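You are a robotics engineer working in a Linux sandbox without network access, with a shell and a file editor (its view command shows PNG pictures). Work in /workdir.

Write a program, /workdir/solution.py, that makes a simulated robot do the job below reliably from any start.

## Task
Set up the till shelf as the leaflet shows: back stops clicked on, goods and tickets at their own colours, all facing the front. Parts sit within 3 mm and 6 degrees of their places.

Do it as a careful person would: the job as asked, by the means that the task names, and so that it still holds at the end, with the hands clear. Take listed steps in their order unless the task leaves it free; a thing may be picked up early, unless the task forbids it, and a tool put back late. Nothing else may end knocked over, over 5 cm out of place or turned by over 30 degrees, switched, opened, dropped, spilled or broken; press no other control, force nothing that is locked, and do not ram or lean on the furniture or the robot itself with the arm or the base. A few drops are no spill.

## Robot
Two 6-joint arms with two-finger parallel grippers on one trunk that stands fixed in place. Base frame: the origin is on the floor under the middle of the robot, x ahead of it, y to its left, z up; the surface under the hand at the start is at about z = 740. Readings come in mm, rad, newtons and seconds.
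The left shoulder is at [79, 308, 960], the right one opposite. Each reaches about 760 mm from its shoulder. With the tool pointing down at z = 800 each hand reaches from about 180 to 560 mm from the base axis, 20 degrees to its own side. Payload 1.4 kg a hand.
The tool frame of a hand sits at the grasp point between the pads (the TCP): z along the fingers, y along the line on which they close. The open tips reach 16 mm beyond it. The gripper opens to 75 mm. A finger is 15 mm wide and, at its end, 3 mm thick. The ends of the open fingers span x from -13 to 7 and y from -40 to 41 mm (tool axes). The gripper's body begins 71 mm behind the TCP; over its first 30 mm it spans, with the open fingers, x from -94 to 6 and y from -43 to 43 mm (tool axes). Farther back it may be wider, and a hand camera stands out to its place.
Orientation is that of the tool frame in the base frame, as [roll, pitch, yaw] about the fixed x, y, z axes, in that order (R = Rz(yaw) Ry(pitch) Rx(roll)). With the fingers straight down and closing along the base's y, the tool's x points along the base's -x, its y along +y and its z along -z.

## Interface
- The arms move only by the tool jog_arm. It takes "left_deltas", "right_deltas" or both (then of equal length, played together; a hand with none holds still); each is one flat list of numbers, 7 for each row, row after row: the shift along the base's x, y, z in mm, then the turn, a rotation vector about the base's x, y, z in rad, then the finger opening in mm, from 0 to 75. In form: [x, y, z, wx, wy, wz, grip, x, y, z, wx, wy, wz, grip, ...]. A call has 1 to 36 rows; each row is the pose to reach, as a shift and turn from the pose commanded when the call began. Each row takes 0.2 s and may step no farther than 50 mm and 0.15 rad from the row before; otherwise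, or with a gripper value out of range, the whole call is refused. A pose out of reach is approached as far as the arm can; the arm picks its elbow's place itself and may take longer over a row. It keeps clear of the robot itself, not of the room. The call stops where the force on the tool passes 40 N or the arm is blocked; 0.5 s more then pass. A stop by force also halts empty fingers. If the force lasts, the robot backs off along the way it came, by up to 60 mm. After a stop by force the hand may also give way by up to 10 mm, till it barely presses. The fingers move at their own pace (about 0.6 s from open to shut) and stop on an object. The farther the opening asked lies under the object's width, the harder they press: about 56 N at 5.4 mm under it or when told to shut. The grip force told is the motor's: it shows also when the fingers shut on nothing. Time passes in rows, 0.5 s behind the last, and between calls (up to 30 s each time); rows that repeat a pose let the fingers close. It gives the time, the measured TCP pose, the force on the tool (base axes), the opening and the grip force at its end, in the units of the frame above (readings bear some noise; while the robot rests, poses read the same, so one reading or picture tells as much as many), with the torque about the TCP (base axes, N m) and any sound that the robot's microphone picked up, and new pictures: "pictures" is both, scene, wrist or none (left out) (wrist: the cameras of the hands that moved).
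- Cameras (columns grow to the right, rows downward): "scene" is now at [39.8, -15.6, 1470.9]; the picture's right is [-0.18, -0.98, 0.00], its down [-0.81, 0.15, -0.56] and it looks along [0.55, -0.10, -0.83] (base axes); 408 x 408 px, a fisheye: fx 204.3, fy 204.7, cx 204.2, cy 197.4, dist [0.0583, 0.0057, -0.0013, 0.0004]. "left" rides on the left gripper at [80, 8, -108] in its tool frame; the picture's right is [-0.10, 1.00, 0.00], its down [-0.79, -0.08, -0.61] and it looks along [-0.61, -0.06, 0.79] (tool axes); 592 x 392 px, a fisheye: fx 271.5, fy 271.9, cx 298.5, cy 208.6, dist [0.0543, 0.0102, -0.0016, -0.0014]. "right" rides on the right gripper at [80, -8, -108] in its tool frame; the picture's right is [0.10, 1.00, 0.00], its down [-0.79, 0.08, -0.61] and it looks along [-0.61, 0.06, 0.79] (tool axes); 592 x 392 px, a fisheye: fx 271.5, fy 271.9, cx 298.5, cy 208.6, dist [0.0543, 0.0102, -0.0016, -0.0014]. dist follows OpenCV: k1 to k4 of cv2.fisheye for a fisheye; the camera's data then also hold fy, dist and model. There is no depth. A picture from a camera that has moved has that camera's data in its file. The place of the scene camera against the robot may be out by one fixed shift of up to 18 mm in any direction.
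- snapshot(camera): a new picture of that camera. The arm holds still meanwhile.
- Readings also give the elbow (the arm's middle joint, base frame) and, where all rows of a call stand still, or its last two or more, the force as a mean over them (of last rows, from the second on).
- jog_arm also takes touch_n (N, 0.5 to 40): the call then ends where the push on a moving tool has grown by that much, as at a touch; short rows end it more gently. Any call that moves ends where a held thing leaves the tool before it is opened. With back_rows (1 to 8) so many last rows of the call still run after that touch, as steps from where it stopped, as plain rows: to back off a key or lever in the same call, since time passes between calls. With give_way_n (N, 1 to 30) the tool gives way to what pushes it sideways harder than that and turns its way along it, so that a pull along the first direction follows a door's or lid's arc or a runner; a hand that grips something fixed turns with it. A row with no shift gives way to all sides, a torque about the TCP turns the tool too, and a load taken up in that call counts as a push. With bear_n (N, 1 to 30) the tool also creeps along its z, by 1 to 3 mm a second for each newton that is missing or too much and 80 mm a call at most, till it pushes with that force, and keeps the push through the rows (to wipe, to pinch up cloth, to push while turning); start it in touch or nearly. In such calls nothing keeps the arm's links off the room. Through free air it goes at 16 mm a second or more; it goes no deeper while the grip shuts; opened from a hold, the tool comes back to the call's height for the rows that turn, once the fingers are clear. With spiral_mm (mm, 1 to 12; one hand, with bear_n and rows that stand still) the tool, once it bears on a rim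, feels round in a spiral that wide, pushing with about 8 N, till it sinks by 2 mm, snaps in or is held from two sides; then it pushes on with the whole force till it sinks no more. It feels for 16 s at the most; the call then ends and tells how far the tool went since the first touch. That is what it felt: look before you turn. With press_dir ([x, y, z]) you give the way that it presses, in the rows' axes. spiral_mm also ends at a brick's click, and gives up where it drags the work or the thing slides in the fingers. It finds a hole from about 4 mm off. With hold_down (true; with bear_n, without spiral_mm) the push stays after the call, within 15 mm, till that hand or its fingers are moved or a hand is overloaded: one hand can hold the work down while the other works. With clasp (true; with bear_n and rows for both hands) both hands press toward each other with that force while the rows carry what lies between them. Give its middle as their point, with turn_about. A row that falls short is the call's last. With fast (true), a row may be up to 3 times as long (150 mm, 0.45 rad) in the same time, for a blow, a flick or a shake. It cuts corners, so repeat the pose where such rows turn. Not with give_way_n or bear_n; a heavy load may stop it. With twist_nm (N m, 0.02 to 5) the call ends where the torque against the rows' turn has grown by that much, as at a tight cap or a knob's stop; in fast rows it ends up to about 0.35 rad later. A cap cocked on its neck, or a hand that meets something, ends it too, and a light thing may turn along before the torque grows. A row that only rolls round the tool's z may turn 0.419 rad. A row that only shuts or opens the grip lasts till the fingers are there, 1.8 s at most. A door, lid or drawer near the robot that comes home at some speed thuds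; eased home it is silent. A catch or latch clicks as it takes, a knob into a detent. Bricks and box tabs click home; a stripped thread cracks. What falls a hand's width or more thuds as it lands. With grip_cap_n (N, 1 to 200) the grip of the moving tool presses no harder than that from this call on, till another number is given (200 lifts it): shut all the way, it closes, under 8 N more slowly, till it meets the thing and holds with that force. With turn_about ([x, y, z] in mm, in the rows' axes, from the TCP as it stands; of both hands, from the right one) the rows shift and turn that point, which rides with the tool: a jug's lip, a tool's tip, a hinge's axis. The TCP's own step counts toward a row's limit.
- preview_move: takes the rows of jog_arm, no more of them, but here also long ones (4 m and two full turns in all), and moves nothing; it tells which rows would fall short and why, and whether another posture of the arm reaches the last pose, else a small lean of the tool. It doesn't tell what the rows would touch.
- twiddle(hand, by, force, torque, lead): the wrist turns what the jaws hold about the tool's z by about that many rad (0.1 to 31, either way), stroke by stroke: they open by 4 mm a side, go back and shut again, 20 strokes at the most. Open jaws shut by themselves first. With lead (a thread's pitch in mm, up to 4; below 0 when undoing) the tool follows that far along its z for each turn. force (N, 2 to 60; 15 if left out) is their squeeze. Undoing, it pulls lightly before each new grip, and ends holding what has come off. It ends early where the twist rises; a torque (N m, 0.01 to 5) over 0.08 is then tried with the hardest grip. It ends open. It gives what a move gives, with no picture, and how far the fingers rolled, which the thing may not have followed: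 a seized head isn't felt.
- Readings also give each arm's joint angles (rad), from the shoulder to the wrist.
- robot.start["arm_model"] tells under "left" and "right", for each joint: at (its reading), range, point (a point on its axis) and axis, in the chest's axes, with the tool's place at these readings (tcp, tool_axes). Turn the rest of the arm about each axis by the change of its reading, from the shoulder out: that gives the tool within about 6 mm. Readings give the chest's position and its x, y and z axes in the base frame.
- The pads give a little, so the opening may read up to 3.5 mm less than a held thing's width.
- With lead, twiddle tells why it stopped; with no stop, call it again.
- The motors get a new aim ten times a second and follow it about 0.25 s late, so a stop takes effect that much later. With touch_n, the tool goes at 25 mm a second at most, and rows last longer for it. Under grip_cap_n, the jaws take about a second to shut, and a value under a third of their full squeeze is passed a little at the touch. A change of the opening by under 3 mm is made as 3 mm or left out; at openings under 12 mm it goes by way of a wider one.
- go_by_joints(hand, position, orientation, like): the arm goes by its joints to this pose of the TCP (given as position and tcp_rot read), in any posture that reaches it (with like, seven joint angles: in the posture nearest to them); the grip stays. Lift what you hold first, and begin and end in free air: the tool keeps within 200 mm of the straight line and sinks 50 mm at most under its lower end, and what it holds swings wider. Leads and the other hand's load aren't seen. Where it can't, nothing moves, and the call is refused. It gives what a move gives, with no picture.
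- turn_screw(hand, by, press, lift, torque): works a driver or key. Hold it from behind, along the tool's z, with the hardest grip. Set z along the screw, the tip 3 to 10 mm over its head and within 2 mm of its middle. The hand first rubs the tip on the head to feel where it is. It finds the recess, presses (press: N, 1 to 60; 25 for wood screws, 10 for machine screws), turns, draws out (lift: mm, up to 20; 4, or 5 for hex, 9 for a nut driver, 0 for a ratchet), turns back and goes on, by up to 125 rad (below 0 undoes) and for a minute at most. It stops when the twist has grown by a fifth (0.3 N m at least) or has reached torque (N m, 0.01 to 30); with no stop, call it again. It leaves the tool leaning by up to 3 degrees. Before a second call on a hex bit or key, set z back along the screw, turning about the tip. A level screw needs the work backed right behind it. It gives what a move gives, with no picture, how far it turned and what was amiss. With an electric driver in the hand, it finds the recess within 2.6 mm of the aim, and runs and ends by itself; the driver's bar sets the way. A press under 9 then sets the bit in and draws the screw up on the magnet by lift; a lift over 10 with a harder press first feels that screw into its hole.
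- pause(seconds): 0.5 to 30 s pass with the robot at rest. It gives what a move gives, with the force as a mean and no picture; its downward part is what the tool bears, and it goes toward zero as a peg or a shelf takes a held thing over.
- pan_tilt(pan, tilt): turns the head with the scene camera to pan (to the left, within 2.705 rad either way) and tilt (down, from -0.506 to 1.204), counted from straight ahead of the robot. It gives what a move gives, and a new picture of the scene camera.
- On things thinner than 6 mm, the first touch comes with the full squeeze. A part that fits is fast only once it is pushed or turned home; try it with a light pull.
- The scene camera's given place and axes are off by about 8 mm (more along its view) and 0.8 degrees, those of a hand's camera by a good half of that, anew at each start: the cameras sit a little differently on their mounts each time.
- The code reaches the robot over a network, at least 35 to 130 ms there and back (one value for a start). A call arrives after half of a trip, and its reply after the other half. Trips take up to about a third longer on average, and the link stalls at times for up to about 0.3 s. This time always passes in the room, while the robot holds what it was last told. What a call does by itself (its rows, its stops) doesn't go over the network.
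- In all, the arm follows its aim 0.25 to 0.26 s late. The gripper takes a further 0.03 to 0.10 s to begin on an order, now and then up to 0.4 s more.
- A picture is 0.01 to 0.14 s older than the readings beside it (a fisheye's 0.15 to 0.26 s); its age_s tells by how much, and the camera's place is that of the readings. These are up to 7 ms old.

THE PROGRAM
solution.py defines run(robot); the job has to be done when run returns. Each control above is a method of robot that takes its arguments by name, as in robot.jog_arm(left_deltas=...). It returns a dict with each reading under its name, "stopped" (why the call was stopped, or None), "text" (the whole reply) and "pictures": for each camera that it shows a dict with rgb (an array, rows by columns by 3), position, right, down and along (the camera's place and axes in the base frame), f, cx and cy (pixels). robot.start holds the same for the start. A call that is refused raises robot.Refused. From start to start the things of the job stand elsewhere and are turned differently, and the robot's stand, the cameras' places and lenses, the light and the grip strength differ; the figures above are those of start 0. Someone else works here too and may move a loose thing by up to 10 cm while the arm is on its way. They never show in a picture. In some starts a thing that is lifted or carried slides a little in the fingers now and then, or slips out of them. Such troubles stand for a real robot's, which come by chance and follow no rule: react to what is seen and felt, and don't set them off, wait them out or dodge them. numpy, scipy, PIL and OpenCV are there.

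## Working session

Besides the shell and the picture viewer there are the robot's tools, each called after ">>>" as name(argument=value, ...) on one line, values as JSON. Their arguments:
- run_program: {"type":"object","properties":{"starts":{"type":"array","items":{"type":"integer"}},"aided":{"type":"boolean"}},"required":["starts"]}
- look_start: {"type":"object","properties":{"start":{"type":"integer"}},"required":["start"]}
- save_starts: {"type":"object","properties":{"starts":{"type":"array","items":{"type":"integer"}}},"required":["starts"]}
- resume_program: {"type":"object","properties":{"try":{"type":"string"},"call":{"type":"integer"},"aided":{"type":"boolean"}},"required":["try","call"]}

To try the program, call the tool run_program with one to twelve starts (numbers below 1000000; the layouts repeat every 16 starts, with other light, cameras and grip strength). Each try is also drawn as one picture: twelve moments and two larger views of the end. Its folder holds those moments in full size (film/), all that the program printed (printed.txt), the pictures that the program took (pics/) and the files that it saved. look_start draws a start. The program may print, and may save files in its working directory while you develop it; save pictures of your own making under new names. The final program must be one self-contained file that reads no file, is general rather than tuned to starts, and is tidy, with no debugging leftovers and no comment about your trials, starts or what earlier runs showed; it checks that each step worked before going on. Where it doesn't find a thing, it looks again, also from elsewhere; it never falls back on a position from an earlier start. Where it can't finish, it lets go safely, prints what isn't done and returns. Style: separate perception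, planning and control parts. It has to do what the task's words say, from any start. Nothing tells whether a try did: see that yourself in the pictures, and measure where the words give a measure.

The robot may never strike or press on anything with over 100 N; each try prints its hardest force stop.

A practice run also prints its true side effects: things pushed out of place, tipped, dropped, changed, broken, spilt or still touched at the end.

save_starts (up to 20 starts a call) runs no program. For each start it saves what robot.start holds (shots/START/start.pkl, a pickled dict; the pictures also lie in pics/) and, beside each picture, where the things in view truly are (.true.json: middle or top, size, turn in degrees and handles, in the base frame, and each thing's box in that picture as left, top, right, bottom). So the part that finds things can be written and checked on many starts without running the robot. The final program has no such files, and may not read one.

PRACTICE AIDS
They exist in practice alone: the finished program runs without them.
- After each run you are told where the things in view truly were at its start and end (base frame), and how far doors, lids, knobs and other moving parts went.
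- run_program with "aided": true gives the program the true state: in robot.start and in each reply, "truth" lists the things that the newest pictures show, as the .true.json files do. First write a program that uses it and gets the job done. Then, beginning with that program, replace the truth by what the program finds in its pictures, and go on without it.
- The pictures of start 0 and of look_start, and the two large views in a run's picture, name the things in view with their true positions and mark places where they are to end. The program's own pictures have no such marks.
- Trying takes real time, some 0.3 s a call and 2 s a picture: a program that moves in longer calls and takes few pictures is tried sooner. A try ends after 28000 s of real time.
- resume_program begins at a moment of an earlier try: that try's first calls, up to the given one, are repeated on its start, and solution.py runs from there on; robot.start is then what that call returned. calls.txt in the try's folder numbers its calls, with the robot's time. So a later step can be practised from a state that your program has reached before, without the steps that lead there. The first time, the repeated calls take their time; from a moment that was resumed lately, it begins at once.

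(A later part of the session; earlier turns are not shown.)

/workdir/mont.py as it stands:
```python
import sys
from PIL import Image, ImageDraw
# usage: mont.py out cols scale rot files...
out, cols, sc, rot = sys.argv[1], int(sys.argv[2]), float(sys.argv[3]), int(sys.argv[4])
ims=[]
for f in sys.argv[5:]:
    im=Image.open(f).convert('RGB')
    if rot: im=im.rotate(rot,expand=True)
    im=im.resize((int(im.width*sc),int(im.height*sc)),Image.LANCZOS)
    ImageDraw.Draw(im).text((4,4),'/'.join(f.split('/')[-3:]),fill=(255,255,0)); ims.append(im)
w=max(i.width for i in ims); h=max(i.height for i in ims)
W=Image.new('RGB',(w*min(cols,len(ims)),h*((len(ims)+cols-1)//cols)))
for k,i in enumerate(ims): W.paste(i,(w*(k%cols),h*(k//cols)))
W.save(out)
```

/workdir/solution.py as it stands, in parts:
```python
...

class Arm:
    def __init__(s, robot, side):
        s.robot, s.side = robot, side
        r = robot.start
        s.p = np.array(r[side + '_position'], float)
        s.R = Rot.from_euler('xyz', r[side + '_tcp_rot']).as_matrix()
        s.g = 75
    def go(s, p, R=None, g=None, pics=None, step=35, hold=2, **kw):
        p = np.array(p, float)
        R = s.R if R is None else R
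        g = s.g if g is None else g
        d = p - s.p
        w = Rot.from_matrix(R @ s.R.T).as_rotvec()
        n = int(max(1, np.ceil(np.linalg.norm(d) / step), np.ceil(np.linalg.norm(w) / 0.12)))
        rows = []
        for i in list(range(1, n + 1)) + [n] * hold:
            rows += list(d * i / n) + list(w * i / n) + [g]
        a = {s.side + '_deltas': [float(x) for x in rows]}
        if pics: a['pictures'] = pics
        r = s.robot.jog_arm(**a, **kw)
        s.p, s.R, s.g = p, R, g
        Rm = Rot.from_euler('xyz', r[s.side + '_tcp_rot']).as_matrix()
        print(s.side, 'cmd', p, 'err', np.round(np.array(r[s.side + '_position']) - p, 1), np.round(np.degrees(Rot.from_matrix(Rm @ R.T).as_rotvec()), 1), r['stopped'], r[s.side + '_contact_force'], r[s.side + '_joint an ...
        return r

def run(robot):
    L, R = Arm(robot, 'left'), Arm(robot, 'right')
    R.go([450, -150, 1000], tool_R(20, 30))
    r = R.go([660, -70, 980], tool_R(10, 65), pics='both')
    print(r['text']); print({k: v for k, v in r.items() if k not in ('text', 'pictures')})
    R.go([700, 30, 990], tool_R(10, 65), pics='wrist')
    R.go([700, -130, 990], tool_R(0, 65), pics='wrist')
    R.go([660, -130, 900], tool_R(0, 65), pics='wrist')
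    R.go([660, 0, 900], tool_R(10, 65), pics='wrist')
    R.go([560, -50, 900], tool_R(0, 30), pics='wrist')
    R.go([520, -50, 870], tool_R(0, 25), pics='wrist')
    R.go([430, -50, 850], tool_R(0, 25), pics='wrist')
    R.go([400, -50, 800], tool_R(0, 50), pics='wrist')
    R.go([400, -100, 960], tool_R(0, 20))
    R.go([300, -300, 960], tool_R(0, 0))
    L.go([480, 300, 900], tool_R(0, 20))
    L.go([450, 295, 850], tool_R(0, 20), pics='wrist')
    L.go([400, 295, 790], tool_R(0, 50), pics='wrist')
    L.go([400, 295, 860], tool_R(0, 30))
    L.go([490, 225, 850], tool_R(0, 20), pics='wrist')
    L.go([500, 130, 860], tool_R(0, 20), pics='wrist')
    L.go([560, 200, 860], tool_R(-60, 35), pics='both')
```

View /workdir/tmp/a.png

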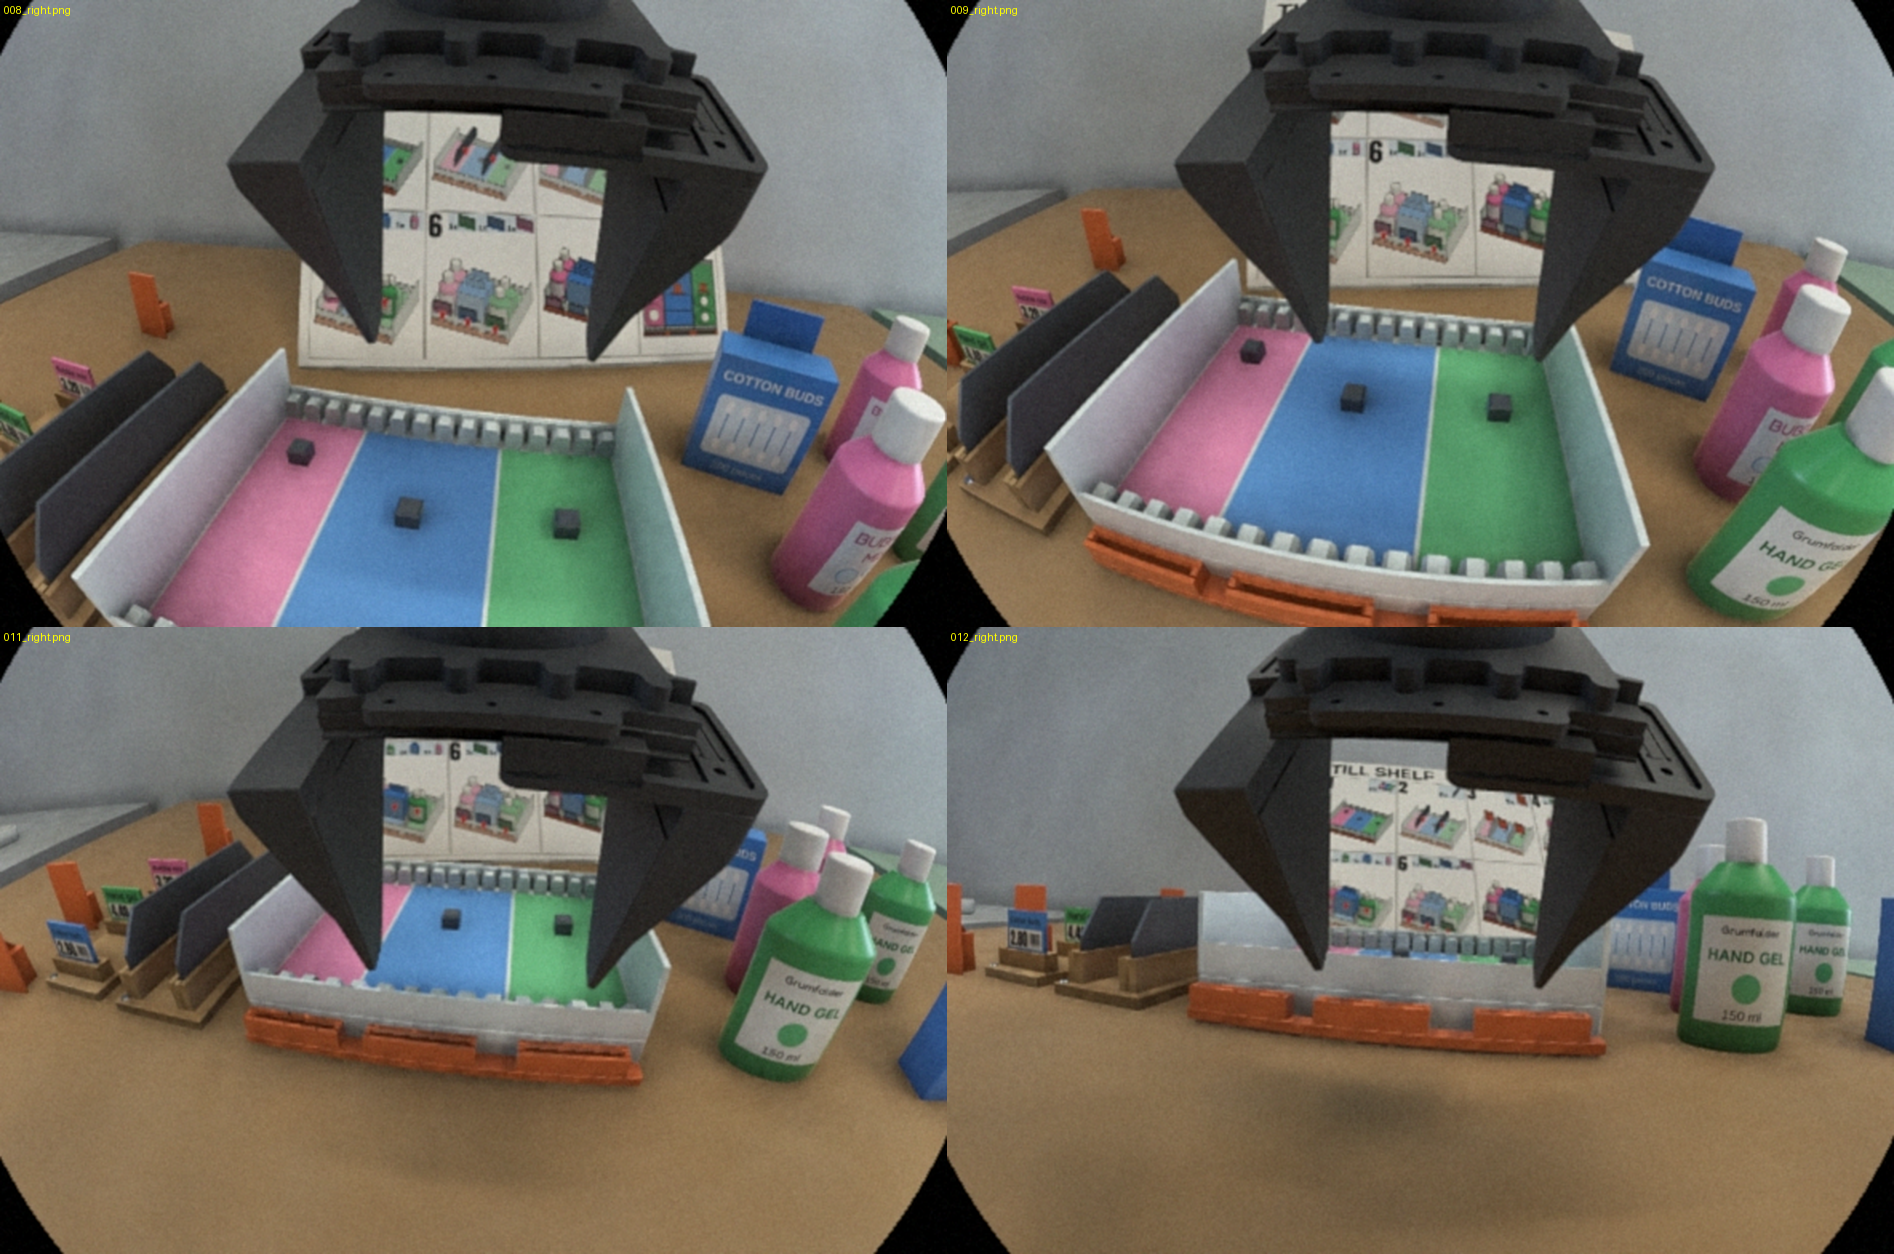

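View /workdir/tmp/b.png

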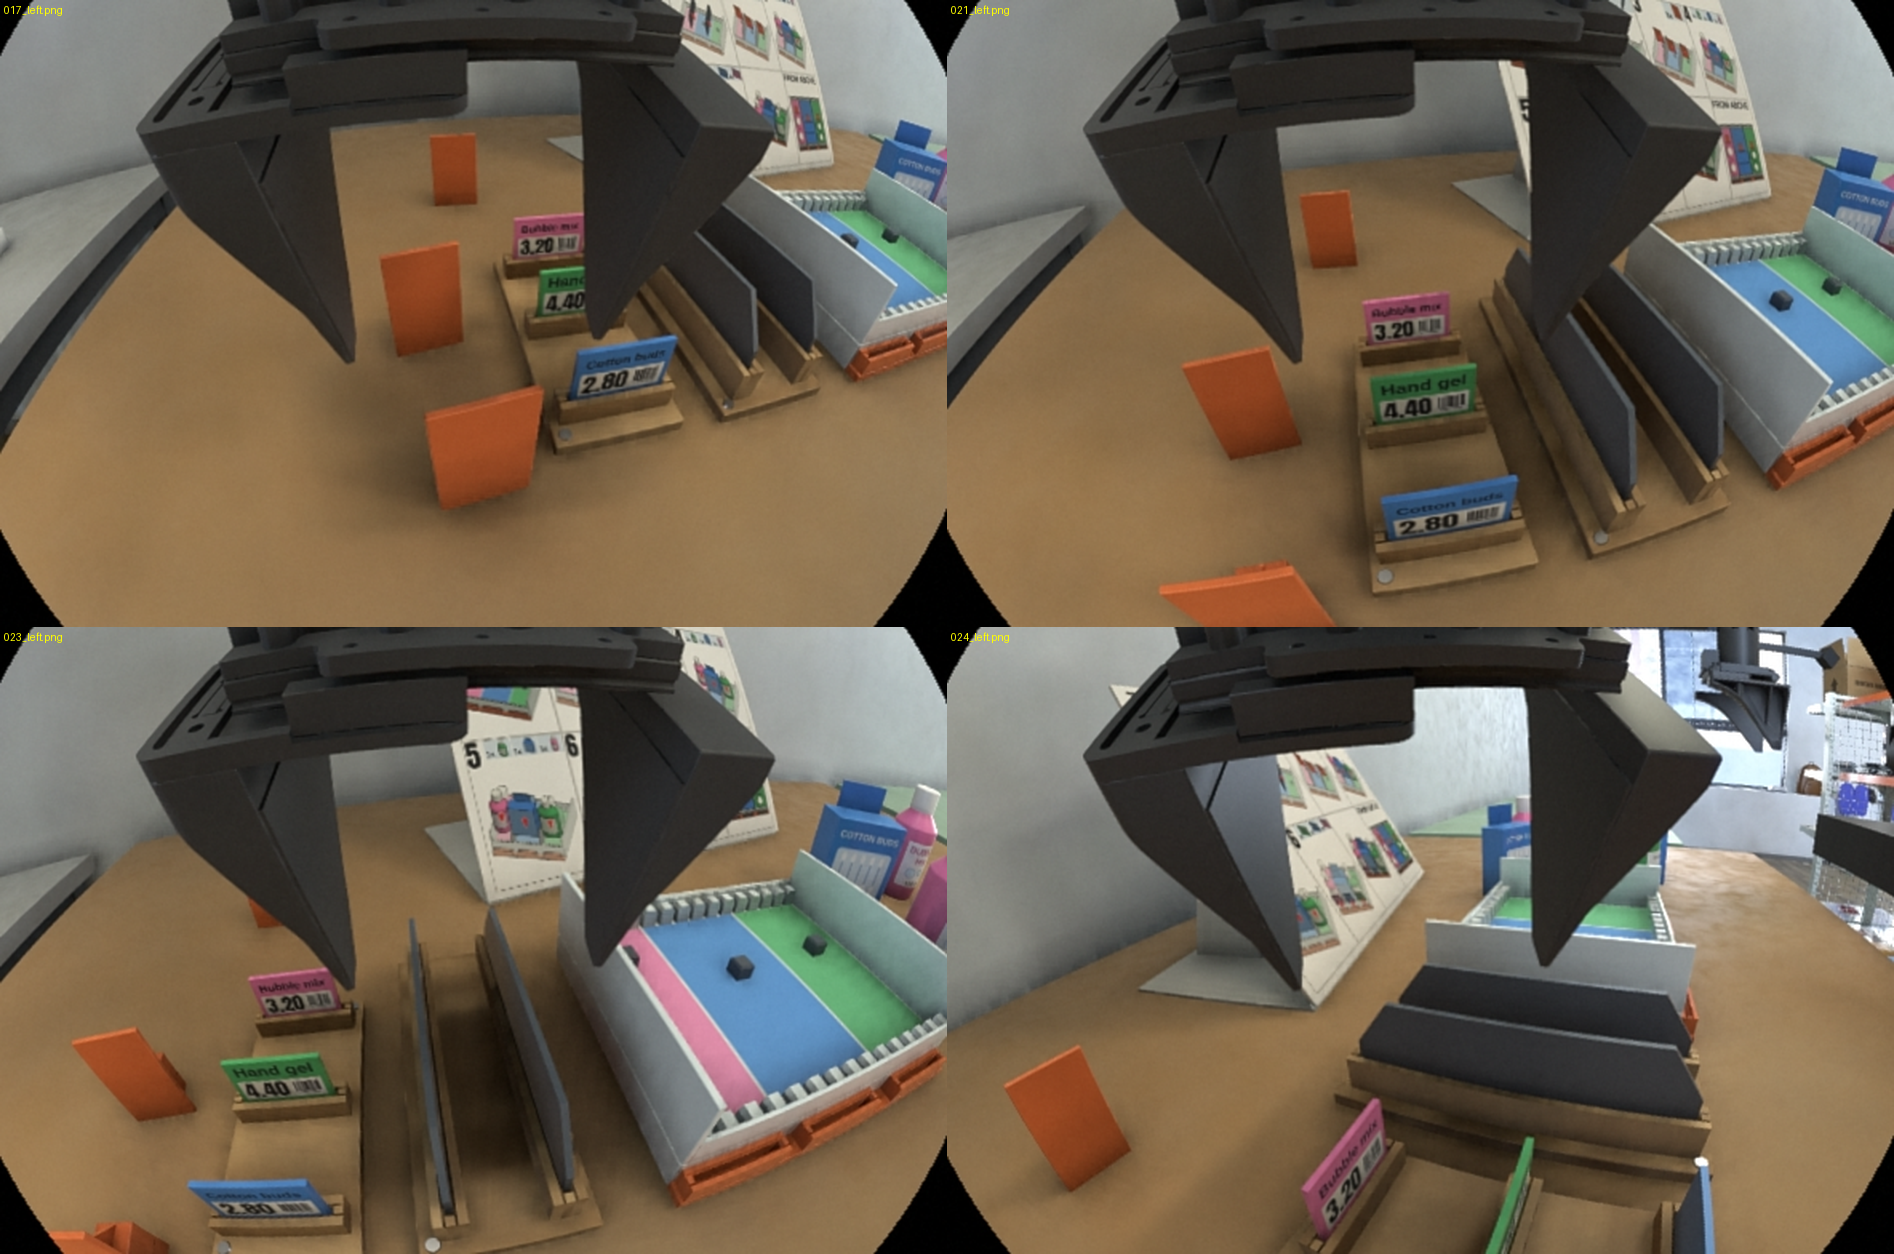

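View /workdir/runs/003_start0/film.png

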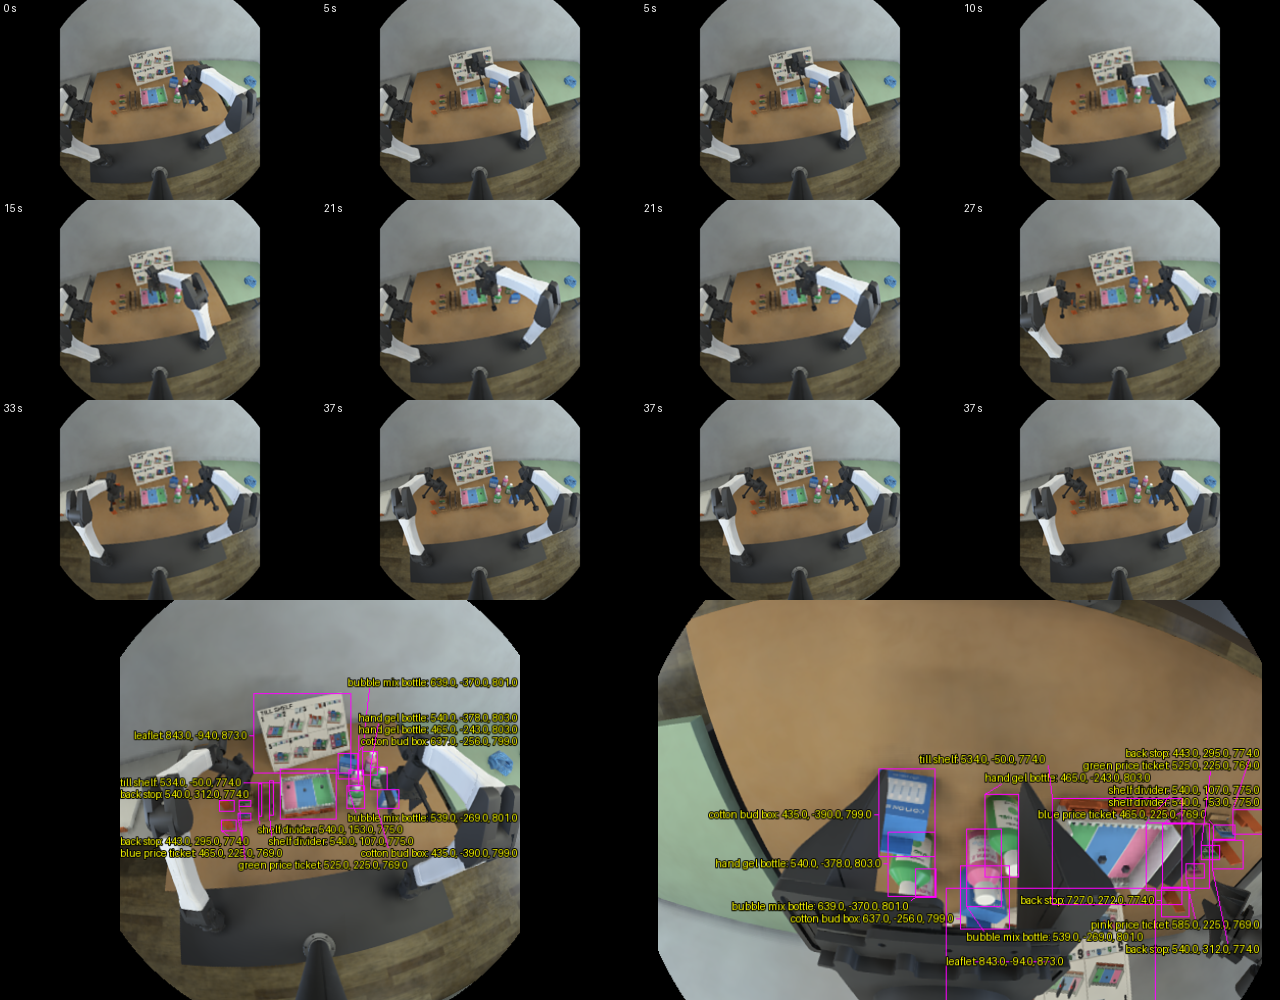

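```bash
cd /workdir; ls runs/003_start0/film; python3 -c "
from PIL import Image;import glob
for f in sorted(glob.glob('runs/003_start0/film/*'))[:3]+sorted(glob.glob('runs/003_start0/film/*'))[-3:]: print(f, Image.open(f).size)"; cat runs/003_start0/pics/008_right.json
```

```text
00_0s.png
01_5s.png
02_5s.png
03_10s.png
04_15s.png
05_21s.png
06_21s.png
07_27s.png
08_33s.png
09_37s.png
10_37s.png
11_37s.png
runs/003_start0/film/00_0s.png (640, 400)
runs/003_start0/film/01_5s.png (640, 400)
runs/003_start0/film/02_5s.png (640, 400)
runs/003_start0/film/09_37s.png (640, 400)
runs/003_start0/film/10_37s.png (640, 400)
runs/003_start0/film/11_37s.png (640, 400)
{"position": [423.1, -81.2, 939.4], "right": [-0.1003, 0.9919, -0.0785], "down": [0.3887, 0.1116, 0.9146], "along": [0.9159, 0.0612, -0.3967], "f": 271.5, "cx": 298.5, "cy": 208.6, "fy": 271.9, "dist": [0.0543, 0.0102, -0.0016, -0.0014], "model": "fisheye", "age_s": 0.241}
```

```bash
cd /workdir; cat > kin0.py <<'E'
import pickle, numpy as np
from scipy.spatial.transform import Rotation as Rot
np.set_printoptions(precision=2, suppress=True, linewidth=160)
def fk_all(m, q):
    R=np.eye(3); t=np.zeros(3); pts=[]; axs=[]
    for i in range(7):
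        p=np.array(m['point'][i]); a=np.array(m['axis'][i])
        pts.append(R@p+t); axs.append(R@a)
        if np.linalg.norm(a)<.5: continue
        a=a/np.linalg.norm(a)
        Ri=Rot.from_rotvec(a*(q[i]-m['at'][i])).as_matrix()
        t=t+R@(p-Ri@p); R=R@Ri
    return np.array(pts),np.array(axs),R@np.array(m['tcp'])+t,R@np.array(m['tool_axes']).T
for s in (0,5):
  d=pickle.load(open(f'shots/{s}/start.pkl','rb'))
  for side in ('left','right'):
    m=d['arm_model'][side]
    q=[0,0,0,np.pi/2,0,np.pi/2,0]
    P,A,t,R=fk_all(m,q)
    print(side); print(np.c_[P,A]); print(t,R.tolist())
E
python3 kin0.py
```

```text
left
[[ 60.   300.   -40.9    0.     0.    -1.  ]
 [ 80.   300.02  -0.     0.     1.     0.  ]
 [ 80.   300.02  -0.     0.     0.     0.  ]
 [ 80.04 299.93 264.03   0.     1.    -0.  ]
 [325.04 299.96 323.97   0.     1.     0.  ]
 [399.04 299.97 363.46  -0.     0.     1.  ]
 [434.27 299.98 323.91  -1.     0.    -0.  ]]
[565.35 300.02 279.96] [[0.0001544569654673723, 7.227880502462158e-05, 0.9999605501698743], [-0.00015618092496611419, 1.0000002484481891, -7.786114507699628e-05], [-0.9999924608468628, -0.0001669710586244602, 0.00014846415188597323]]
right
[[  60.   -300.    -40.9     0.      0.      1.  ]
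 [  80.04 -300.03    0.      0.      1.      0.  ]
 [  80.04 -300.03    0.      0.      0.      0.  ]
 [  79.99 -299.99  264.      0.      1.     -0.  ]
 [ 325.03 -300.    323.97    0.      1.     -0.  ]
 [ 399.02 -299.96  363.47   -0.      0.     -1.  ]
 [ 434.33 -300.03  323.93    1.     -0.     -0.  ]]
[ 565.3  -300.04  279.95] [[-0.000125472558891868, 7.297445245855253e-05, 1.0000457882038083], [-1.882448559001247e-05, 0.9999902616501374, -5.664318288274399e-05], [-1.0000475158222608, -3.577175883735323e-05, -0.00013523081217296307]]
left
[[ 60.   300.   -40.9    0.     0.    -1.  ]
 [ 79.97 299.93  -0.     0.     1.     0.  ]
 [ 79.97 299.93  -0.     0.     0.     0.  ]
 [ 80.05 299.98 263.98   0.     1.     0.  ]
 [325.   300.02 324.02   0.     1.    -0.  ]
 [399.06 300.   363.48   0.    -0.     1.  ]
 [434.3  300.06 324.02  -1.    -0.     0.  ]]
[565.35 300.06 280.02] [[1.8450046294885613e-06, -5.1983607087436664e-05, 0.999998764964959], [-3.985154179142339e-05, 1.000044627388239, 4.264954929426564e-05], [-0.9999949041912417, -2.301353344436673e-05, -9.082716013734634e-05]]
right
[[  60.   -300.    -40.9     0.      0.      1.  ]
 [  80.01 -299.96    0.      0.      1.      0.  ]
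 [  80.01 -299.96    0.      0.      0.      0.  ]
 [  80.02 -299.99  263.98    0.      1.     -0.  ]
 [ 324.98 -299.99  323.97    0.      1.      0.  ]
 [ 398.95 -300.04  363.52   -0.      0.     -1.  ]
 [ 434.28 -299.98  323.99    1.      0.     -0.  ]]
[ 565.27 -299.98  279.95] [[-9.99295559022444e-05, -0.00012314504029837812, 1.000008991704984], [-7.49311329594192e-05, 1.0000506189473113, 8.198268965231483e-05], [-1.0000476210658218, -6.616946900481529e-05, -0.00014066989864463392]]
```

```bash
cd /workdir; cat > kin.py <<'E'
import numpy as np
from scipy.spatial.transform import Rotation as Rot
LIM=np.array([[-2.58,3.02],[-1.536,2.059],[0.035,3.054],[-1.536,1.536],[0.035,3.107],[-2.059,2.059]])
A,B=264.0,np.hypot(245,60); BO=np.arctan2(60,245)
def tool_R(yaw=0, tilt=0, spin=0):
    down = np.diag([-1., 1, -1])
    return (Rot.from_euler('z', yaw, degrees=True) * Rot.from_euler('y', -tilt, degrees=True)).as_matrix() @ down @ Rot.from_euler('z', spin, degrees=True).as_matrix()
def ik(side,p,R):
    s=1 if side=='left' else -1
    W=np.asarray(p,float)-166.3*R[:,2]-44*R[:,0]-[60,300*s,960]
    yaw=np.arctan2(W[1],W[0]); c,n=np.cos(yaw),np.sin(yaw)
    Rz=np.array([[c,n,0],[-n,c,0],[0,0,1]]); Rl=Rz@R; z=Rl[:,2]
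    side_ang=np.arcsin(np.clip(z[1],-1,1)); pitch=np.arctan2(-z[2],z[0])
    r=np.hypot(W[0],W[1])-20-74*np.cos(pitch); h=W[2]+74*np.sin(pitch)
    d=np.hypot(r,h); slack=A+B-d
    if slack<0 or d<30: return None,slack
    g=np.arccos((A*A+B*B-d*d)/(2*A*B)); a=np.arccos((A*A+d*d-B*B)/(2*A*d))
    q1=np.pi/2-(np.arctan2(h,r)+a); q3=np.pi-g+BO
    q4=pitch-(q1+q3-np.pi/2)
    up=np.array([np.sin(pitch),0,np.cos(pitch)])
    roll=np.arctan2(np.dot(np.cross(-up,Rl[:,0]),z),np.dot(-up,Rl[:,0]))
    return np.array([-s*yaw,q1,q3,q4,np.pi/2+s*side_ang,-s*roll]),slack
def margin(side,p,R):
    q,sl=ik(side,p,R)
    if q is None: return -1,sl
    return min((q-LIM[:,0]).min(),(LIM[:,1]-q).min()),sl
if __name__=='__main__':
    np.set_printoptions(precision=3, suppress=True, linewidth=160)
    print(ik('right',[653.4,-73.7,978.6],Rot.from_euler('xyz',[-3.117,1.11,-2.932]).as_matrix()),[0.412,0.712,1.234,0.094,1.777,0.091])
    print(ik('left',[290.9, 415.0, 960.3],Rot.from_euler('xyz',[3.133, -0.027, -3.131]).as_matrix()),[-0.389, 0.12, 1.782, 1.26, 1.588, -0.377])
    print(ik('left',[560,203,867],tool_R(-60,35)),[0.101, 0.724, 1.332, 0.675, 1.105, -0.834])
    def mint(side,p,f,need=15):
        for t in range(0,90,2):
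            m,sl=margin(side,p,f(t))
            if m>0.1 and sl>need: return t
    for sx,sy in ((534,-50),(534,-100),(484,300)):
        print('shelf',sx,sy)
        for nm,dx,dy,z in (('div1',6,45,795),('div2',6,-35,795),('stopP',55,72,810),('stopB',25,5,810),('stopG',30,-70,810),('tickG',-85,-70,780),('tickP',-85,70,780),('goodP',25,72,865),('goodB',5,5,865),('goodG',10,-70,865)):
            p=[sx+dx,sy+dy,z]
            print('  ',nm,[ (side, 'fwd',mint(side,p,lambda t:tool_R(0,t)), 'toR',mint(side,p,lambda t:tool_R(-90,t)),'toL',mint(side,p,lambda t:tool_R(90,t))) for side in ('left','right')])
E
python3 kin.py
```

```text
(array([0.412, 0.713, 1.234, 0.095, 1.776, 0.091]), np.float64(62.42145270421145)) [0.412, 0.712, 1.234, 0.094, 1.777, 0.091]
(array([-0.388,  0.122,  1.779,  1.262,  1.589, -0.377]), np.float64(145.30099722692415)) [-0.389, 0.12, 1.782, 1.26, 1.588, -0.377]
(array([ 0.097,  0.745,  1.295,  0.716,  1.085, -0.854]), np.float64(70.0473234613545)) [0.101, 0.724, 1.332, 0.675, 1.105, -0.834]
shelf 534 -50
   div1 [('left', 'fwd', 26, 'toR', 36, 'toL', None), ('right', 'fwd', 24, 'toR', None, 'toL', 34)]
   div2 [('left', 'fwd', 42, 'toR', 52, 'toL', None), ('right', 'fwd', 14, 'toR', 0, 'toL', 18)]
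   stopP [('left', 'fwd', 34, 'toR', 60, 'toL', None), ('right', 'fwd', 40, 'toR', None, 'toL', 64)]
   stopB [('left', 'fwd', 38, 'toR', 52, 'toL', None), ('right', 'fwd', 24, 'toR', None, 'toL', 38)]
   stopG [('left', 'fwd', 58, 'toR', 68, 'toL', None), ('right', 'fwd', 18, 'toR', None, 'toL', 28)]
   tickG [('left', 'fwd', 30, 'toR', 30, 'toL', None), ('right', 'fwd', 0, 'toR', 0, 'toL', 0)]
   tickP [('left', 'fwd', 0, 'toR', 0, 'toL', None), ('right', 'fwd', 8, 'toR', None, 'toL', 6)]
   goodP [('left', 'fwd', 30, 'toR', 48, 'toL', None), ('right', 'fwd', 38, 'toR', None, 'toL', 54)]
   goodB [('left', 'fwd', 38, 'toR', 48, 'toL', None), ('right', 'fwd', 22, 'toR', None, 'toL', 34)]
   goodG [('left', 'fwd', 56, 'toR', 62, 'toL', None), ('right', 'fwd', 16, 'toR', None, 'toL', 24)]
shelf 534 -100
   div1 [('left', 'fwd', 36, 'toR', 46, 'toL', None), ('right', 'fwd', 18, 'toR', None, 'toL', 24)]
   div2 [('left', 'fwd', 56, 'toR', 62, 'toL', None), ('right', 'fwd', 10, 'toR', 0, 'toL', 6)]
   stopP [('left', 'fwd', 42, 'toR', 66, 'toL', None), ('right', 'fwd', 32, 'toR', None, 'toL', 60)]
   stopB [('left', 'fwd', 50, 'toR', 62, 'toL', None), ('right', 'fwd', 18, 'toR', None, 'toL', 30)]
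   stopG [('left', 'fwd', 76, 'toR', None, 'toL', None), ('right', 'fwd', 14, 'toR', 0, 'toL', 20)]
   tickG [('left', 'fwd', 48, 'toR', 40, 'toL', None), ('right', 'fwd', 0, 'toR', 0, 'toL', 0)]
   tickP [('left', 'fwd', 10, 'toR', 8, 'toL', None), ('right', 'fwd', 0, 'toR', None, 'toL', 0)]
   goodP [('left', 'fwd', 38, 'toR', 54, 'toL', None), ('right', 'fwd', 30, 'toR', None, 'toL', 48)]
   goodB [('left', 'fwd', 48, 'toR', 56, 'toL', None), ('right', 'fwd', 18, 'toR', None, 'toL', 26)]
   goodG [('left', 'fwd', 70, 'toR', 72, 'toL', None), ('right', 'fwd', 12, 'toR', 0, 'toL', 14)]
shelf 484 300
   div1 [('left', 'fwd', 0, 'toR', 0, 'toL', 0), ('right', 'fwd', None, 'toR', None, 'toL', None)]
   div2 [('left', 'fwd', 0, 'toR', 0, 'toL', 0), ('right', 'fwd', None, 'toR', None, 'toL', None)]
   stopP [('left', 'fwd', 4, 'toR', 0, 'toL', 0), ('right', 'fwd', None, 'toR', None, 'toL', None)]
   stopB [('left', 'fwd', 0, 'toR', 0, 'toL', 0), ('right', 'fwd', None, 'toR', None, 'toL', None)]
   stopG [('left', 'fwd', 0, 'toR', 0, 'toL', 0), ('right', 'fwd', None, 'toR', None, 'toL', 80)]
   tickG [('left', 'fwd', 0, 'toR', 0, 'toL', 0), ('right', 'fwd', 68, 'toR', None, 'toL', 44)]
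   tickP [('left', 'fwd', 0, 'toR', 0, 'toL', 0), ('right', 'fwd', None, 'toR', None, 'toL', None)]
   goodP [('left', 'fwd', 0, 'toR', 0, 'toL', 0), ('right', 'fwd', None, 'toR', None, 'toL', None)]
   goodB [('left', 'fwd', 0, 'toR', 0, 'toL', 0), ('right', 'fwd', None, 'toR', None, 'toL', None)]
   goodG [('left', 'fwd', 0, 'toR', 0, 'toL', 0), ('right', 'fwd', None, 'toR', None, 'toL', 70)]
```

```bash
cd /workdir; python3 - <<'E'
src=open('solution.py').read()
head=src[:src.index('def run')]
head=head.replace("        print(s.side, 'cmd'","        if r['stopped'] or 'short' in r['text']: print(r['text'][-300:])\n        LOG.append({k:v for k,v in r.items() if k!='pictures'})\n        if 0: print(s.side, 'cmd'").replace("class Arm","LOG=[]\nclass Arm")
open('explore_head.py','w').write(head)
body='''
def run(robot):
    L, R = Arm(robot, 'left'), Arm(robot, 'right')
    R.go([450, -150, 1000], tool_R(20, 30))
    R.go([680, -120, 930], tool_R(0, 50))
    R.go([740, -200, 890], tool_R(0, 60), pics='wrist')
    R.go([735, -130, 890], tool_R(0, 60), pics='wrist')
    R.go([600, -100, 900], tool_R(10, 30))
    for p, o in [([570, -110, 850], (0, 15)), ([550, -50, 850], (0, 25)), ([530, 0, 850], (10, 32)), ([500, -50, 860], (0, 12)), ([470, -50, 860], (0, 3)),
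                 ([450, -50, 900], (0, 0)), ([440, -20, 830], (0, 5)), ([440, -90, 830], (0, 0)), ([460, -50, 840], (0, 35)), ([500, -50, 830], (0, 45)), ([500, -50, 900], (30, 25)),
                 ([520, -40, 930], (70, 30)), ([520, -40, 960], (90, 35)), ([470, -40, 960], (90, 20)), ([400, -100, 960], (20, 10))]:
        R.go(p, tool_R(*o), pics='wrist')
    for p, o in [([450, -250, 930], (0, 0)), ([540, -260, 920], (0, 15)), ([620, -260, 920], (0, 35)), ([420, -390, 910], (0, 0)), ([420, -390, 910], (60, 0)), ([450, -240, 920], (80, 0)), ([330, -330, 900], (0, 30)), ([330, -330, 830], (0, 55)), ([300, -350, 960], (0, 0))]:
        R.go(p, tool_R(*o), pics='wrist')
    for p, o in [([440, 310, 880], (0, 0)), ([490, 310, 850], (0, 0)), ([500, 310, 870], (-90, 0)), ([445, 280, 840], (-90, 0)), ([445, 280, 840], (-110, 0)), ([445, 340, 850], (-90, 30)),([445, 370, 800], (-90, 55)), ([445, 340, 880], (-90, 30)),
                 ([520, 220, 880], (-90, 25)), ([520, 120, 880], (-90, 30)), ([500, 30, 880], (-70, 40)), ([450, 30, 870], (-70, 20)), ([450, 30, 870], (0, 10)), ([450, 130, 870], (0, 0)), ([460, 225, 850], (0, 0))]:
        L.go(p, tool_R(*o), pics='wrist')
    pickle.dump(LOG, open('log.pkl', 'wb'))
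'''
open('solution.py','w').write(head+body)
import re,kin
side=None
for line in body.split('for p, o in')[1:]:
    pts=eval(line[:line.index(':')].strip().replace('\n',' '))
    side='left' if 'L.go(p' in line else 'right'
    for p,o in pts:
        m,sl=kin.margin(side,p,kin.tool_R(*o))
        if m<0.03 or sl<5: print(side,p,o,m,sl)
for p,o in (([680,-120,930],(0,50)),([740,-200,890],(0,60)),([735,-130,890],(0,60)),([600,-100,900],(10,30))): print(kin.margin('right',p,kin.tool_R(*o)))
E
```

```text
right [570, -110, 850] (0, 15) -1 -6.875940524512998
right [450, -50, 900] (0, 0) -0.048796368900119624 2.6935901284308557
right [520, -40, 960] (90, 35) -1 -0.9836318489341238
left [445, 370, 800] (-90, 55) -0.19836898690508198 71.04399876969825
(np.float64(0.678263543594917), np.float64(14.368094557911888))
(np.float64(0.8318751760700068), np.float64(25.12459644795848))
(np.float64(0.6556804376608768), np.float64(13.034787326231765))
(np.float64(0.5925523341262702), np.float64(11.47990360377986))
```

```bash
cd /workdir; sed -i 's/(\[570, -110, 850\], (0, 15))/([565, -110, 850], (0, 22))/; s/(\[450, -50, 900\], (0, 0))/([450, -50, 900], (0, 7))/; s/(\[520, -40, 960\], (90, 35))/([510, -40, 950], (90, 38))/; s/(\[445, 370, 800\], (-90, 55))/([445, 360, 820], (-80, 42))/' solution.py
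```

```text
(no output)
```

>>> run_program(starts=[0])

```text
start 0: the program ran to its end; ended at 88 s after 44 calls; force stops 1, the hardest at 54 N; side effects: none; picture: runs/004_start0/film.png
truly, at the start (base frame, mm): shelf divider middle [540.0, 153.0, 775.0], turned -90.0 degrees; shelf divider middle [540.0, 107.0, 775.0], turned -90.0 degrees; bubble mix bottle middle [539.0, -269.0, 801.0], turned -85.0 degrees; bubble mix bottle middle [639.0, -370.0, 801.0], turned -102.0 degrees; pink price ticket middle [585.0, 225.0, 769.0], turned -90.0 degrees; cotton bud box middle [637.0, -256.0, 799.0], turned -115.0 degrees; cotton bud box middle [435.0, -390.0, 799.0], turned -98.0 degrees; blue price ticket middle [465.0, 225.0, 769.0], turned -90.0 degrees; hand gel bottle middle [465.0, -243.0, 803.0], turned -109.0 degrees; hand gel bottle middle [540.0, -378.0, 803.0], turned -106.0 degrees; green price ticket middle [525.0, 225.0, 769.0], turned -90.0 degrees; back stop middle [443.0, 295.0, 774.0], turned -82.0 degrees; back stop middle [540.0, 312.0, 774.0], turned -81.0 degrees; back stop middle [727.0, 272.0, 774.0], turned -95.0 degrees; till shelf middle [534.0, -50.0, 774.0], turned -90.0 degrees
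truly, at the end (base frame, mm): shelf divider middle [540.0, 153.0, 775.0], turned -90.0 degrees; shelf divider middle [540.0, 107.0, 775.0], turned -90.0 degrees; bubble mix bottle middle [539.0, -269.0, 801.0], turned -85.0 degrees; bubble mix bottle middle [639.0, -370.0, 801.0], turned -102.0 degrees; pink price ticket middle [585.0, 225.0, 769.0], turned -90.0 degrees; cotton bud box middle [637.0, -256.0, 799.0], turned -115.0 degrees; cotton bud box middle [435.0, -390.0, 799.0], turned -98.0 degrees; blue price ticket middle [465.0, 225.0, 769.0], turned -90.0 degrees; hand gel bottle middle [465.0, -243.0, 803.0], turned -109.0 degrees; hand gel bottle middle [540.0, -378.0, 803.0], turned -106.0 degrees; green price ticket middle [525.0, 225.0, 769.0], turned -90.0 degrees; back stop middle [443.0, 295.0, 774.0], turned -82.0 degrees; back stop middle [540.0, 312.0, 774.0], turned -81.0 degrees; back stop middle [727.0, 272.0, 774.0], turned -95.0 degrees; till shelf middle [534.0, -50.0, 774.0], turned -90.0 degrees
0.0, 0.0], [0.0, 1.0, 0.0], [0.0, 0.0, 1.0]]
head pan, tilt: [-0.18, 0.974]
stops so far: 1, the hardest at 54 N
stopped in row 5 (right hand): the force on the tool passed its limit at 54 N (the readings are from after the stop) (hand on the robot's body); the commanded pose is now the measured one
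```

```bash
cd /workdir/runs/004_start0; python3 -c "
import pickle
L=pickle.load(open('log.pkl','rb'))
for i,r in enumerate(L):
    if r['stopped'] or (i+1<len(L) and L[i+1]['stopped']): print(i+1,r['stopped'],r['right_position'],r['right_tcp_rot'],r['right_joint angles'],r['right_contact_force'])
"; ls pics | grep png | tr '\n' ' '; cd pics;  python3 /workdir/mont.py /workdir/tmp/a.png 1 2.2 180 004_right.png 005_right.png
```

```text
27 None [331.3, -328.0, 901.3] [-3.129, 0.511, -3.115] [-0.119, -0.244, 0.0, 2.395, 0.483, 1.511, -0.127] [2.4, 0.5, 0.8]
28 stopped in row 5 (right hand): the force on the tool passed its limit at 54 N (the readings are from after the stop) (hand on the robot's body); the commanded pose is now the measured one [310.4, -329.5, 837.2] [-3.135, 0.747, 3.134] [-0.162, -0.344, 0.0, 2.868, -0.122, 1.471, -0.115] [-0.8, -0.5, 5.5]
000_left.png 000_right.png 000_scene.png 003_right.png 005_right.png 007_right.png 009_right.png 010_right.png 011_right.png 012_right.png 014_right.png 015_right.png 016_right.png 017_right.png 019_right.png 020_right.png 021_right.png 023_right.png 024_right.png 025_right.png 027_right.png 028_right.png 029_right.png 031_right.png 032_right.png 034_right.png 035_right.png 037_right.png 038_right.png 039_left.png 041_left.png 042_left.png 044_left.png 045_left.png 046_left.png 048_left.png 049_left.png 050_left.png 052_left.png 053_left.png 054_left.png 056_left.png 057_left.png 058_left.png Traceback (most recent call last):
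  File "/workdir/mont.py", line 7, in <module>
    im=Image.open(f).convert('RGB')
       ~~~~~~~~~~^^^
    fp = builtins.open(filename, "rb")
FileNotFoundError: [Errno 2] No such file or directory: '004_right.png'
```

```bash
cd /workdir; cat > util.py <<'E'
import json, numpy as np, cv2
from PIL import Image
def load(f):
    f=f.replace('.png','')
    c=json.load(open(f+'.json')); c={k:(np.array(v) if isinstance(v,list) else v) for k,v in c.items()}
    c['rgb']=np.array(Image.open(f+'.png').convert('RGB')); return c
def camR(c):
    M=np.c_[c['right'],c['down'],c['along']]; u,_,v=np.linalg.svd(M); return u@v
def proj_cam(c,P):
    r=np.hypot(P[...,0],P[...,1])+1e-9; th=np.arctan2(r,P[...,2]); k=c['dist']; t2=th*th
    d=th*(1+t2*(k[0]+t2*(k[1]+t2*(k[2]+t2*k[3]))))/r
    return np.stack([c['f']*d*P[...,0]+c['cx'],c['fy']*d*P[...,1]+c['cy']],-1)
def proj(c,P): return proj_cam(c,(np.asarray(P,float)-c['position'])@camR(c))
def ray_cam(c,uv):
    uv=np.asarray(uv,float); x=(uv[...,0]-c['cx'])/c['f']; y=(uv[...,1]-c['cy'])/c['fy']; d=np.hypot(x,y)+1e-12; th=d.copy(); k=c['dist']
    for _ in range(12):
        t2=th*th; th=d/(1+t2*(k[0]+t2*(k[1]+t2*(k[2]+t2*k[3]))))
    return np.stack([np.sin(th)*x/d,np.sin(th)*y/d,np.cos(th)],-1)
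def ray(c,uv): return ray_cam(c,uv)@camR(c).T
def ortho(c,O,U,V,w,h,s):
    a,b=np.meshgrid(np.arange(int(w*s))/s,np.arange(int(h*s))/s)
    P=np.asarray(O,float)+a[...,None]*np.asarray(U,float)+b[...,None]*np.asarray(V,float)
    m=proj(c,P).astype(np.float32); return cv2.remap(c['rgb'],m[...,0],m[...,1],cv2.INTER_CUBIC)
def crop(f,x0,y0,x1,y1,s,rot=True,grid=20):
    im=np.array(Image.open(f).convert('RGB'))
    xs=np.arange(x0,x1,1/s); ys=np.arange(y0,y1,1/s)
    if rot: xs=xs[::-1]; ys=ys[::-1]
    X,Y=np.meshgrid(xs,ys); o=cv2.remap(im,X.astype(np.float32),Y.astype(np.float32),cv2.INTER_CUBIC)
    if grid:
        for x in range(int(np.ceil(x0/grid))*grid,x1,grid):
            i=int(np.argmin(abs(xs-x))); cv2.line(o,(i,0),(i,8),(255,255,0)); cv2.putText(o,str(x),(i-12,20),0,.4,(255,255,0))
        for y in range(int(np.ceil(y0/grid))*grid,y1,grid):
            i=int(np.argmin(abs(ys-y))); cv2.line(o,(0,i),(8,i),(255,255,0)); cv2.putText(o,str(y),(10,i+4),0,.4,(255,255,0))
    return o
def save(ims,f,cols=None):
    if not isinstance(ims,list): ims=[ims]
    cols=cols or len(ims); w=max(i.shape[1] for i in ims); h=max(i.shape[0] for i in ims)
    W=np.zeros((h*((len(ims)+cols-1)//cols),w*cols,3),np.uint8)
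    for k,i in enumerate(ims): W[h*(k//cols):h*(k//cols)+i.shape[0],w*(k%cols):w*(k%cols)+i.shape[1]]=i
    Image.fromarray(W).save(f)
E
cd runs/004_start0/pics;  python3 /workdir/mont.py /workdir/tmp/a.png 2 1.5 180 003_right.png 005_right.png
```

```text
(no output)
```

View /workdir/tmp/a.png

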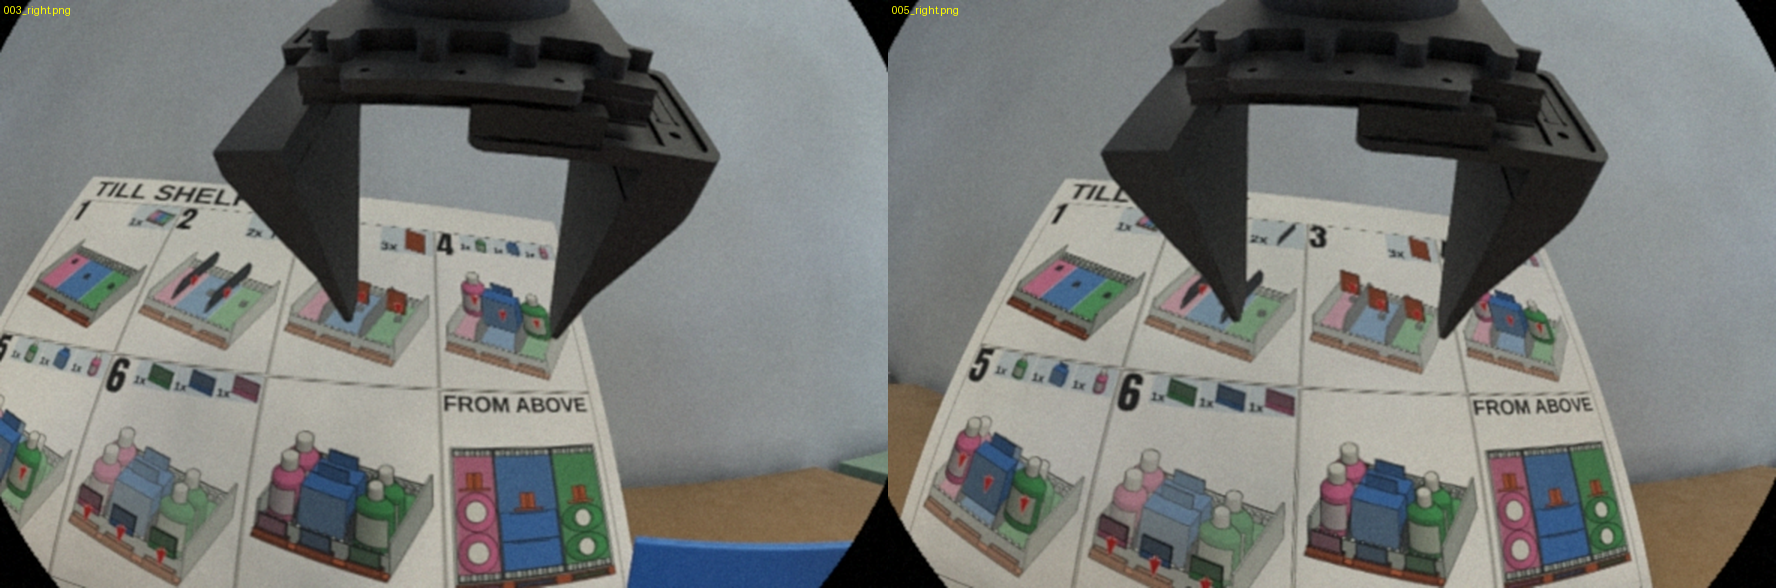

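```bash
cd /workdir; python3 -c "
from util import *
save([crop('runs/004_start0/pics/003_right.png',170,0,305,110,7),crop('runs/004_start0/pics/005_right.png',85,0,220,110,7),crop('runs/004_start0/pics/003_right.png',295,0,430,110,7),crop('runs/004_start0/pics/005_right.png',205,0,340,110,7)],'tmp/a.png',2)"
```

```text
(no output)
```

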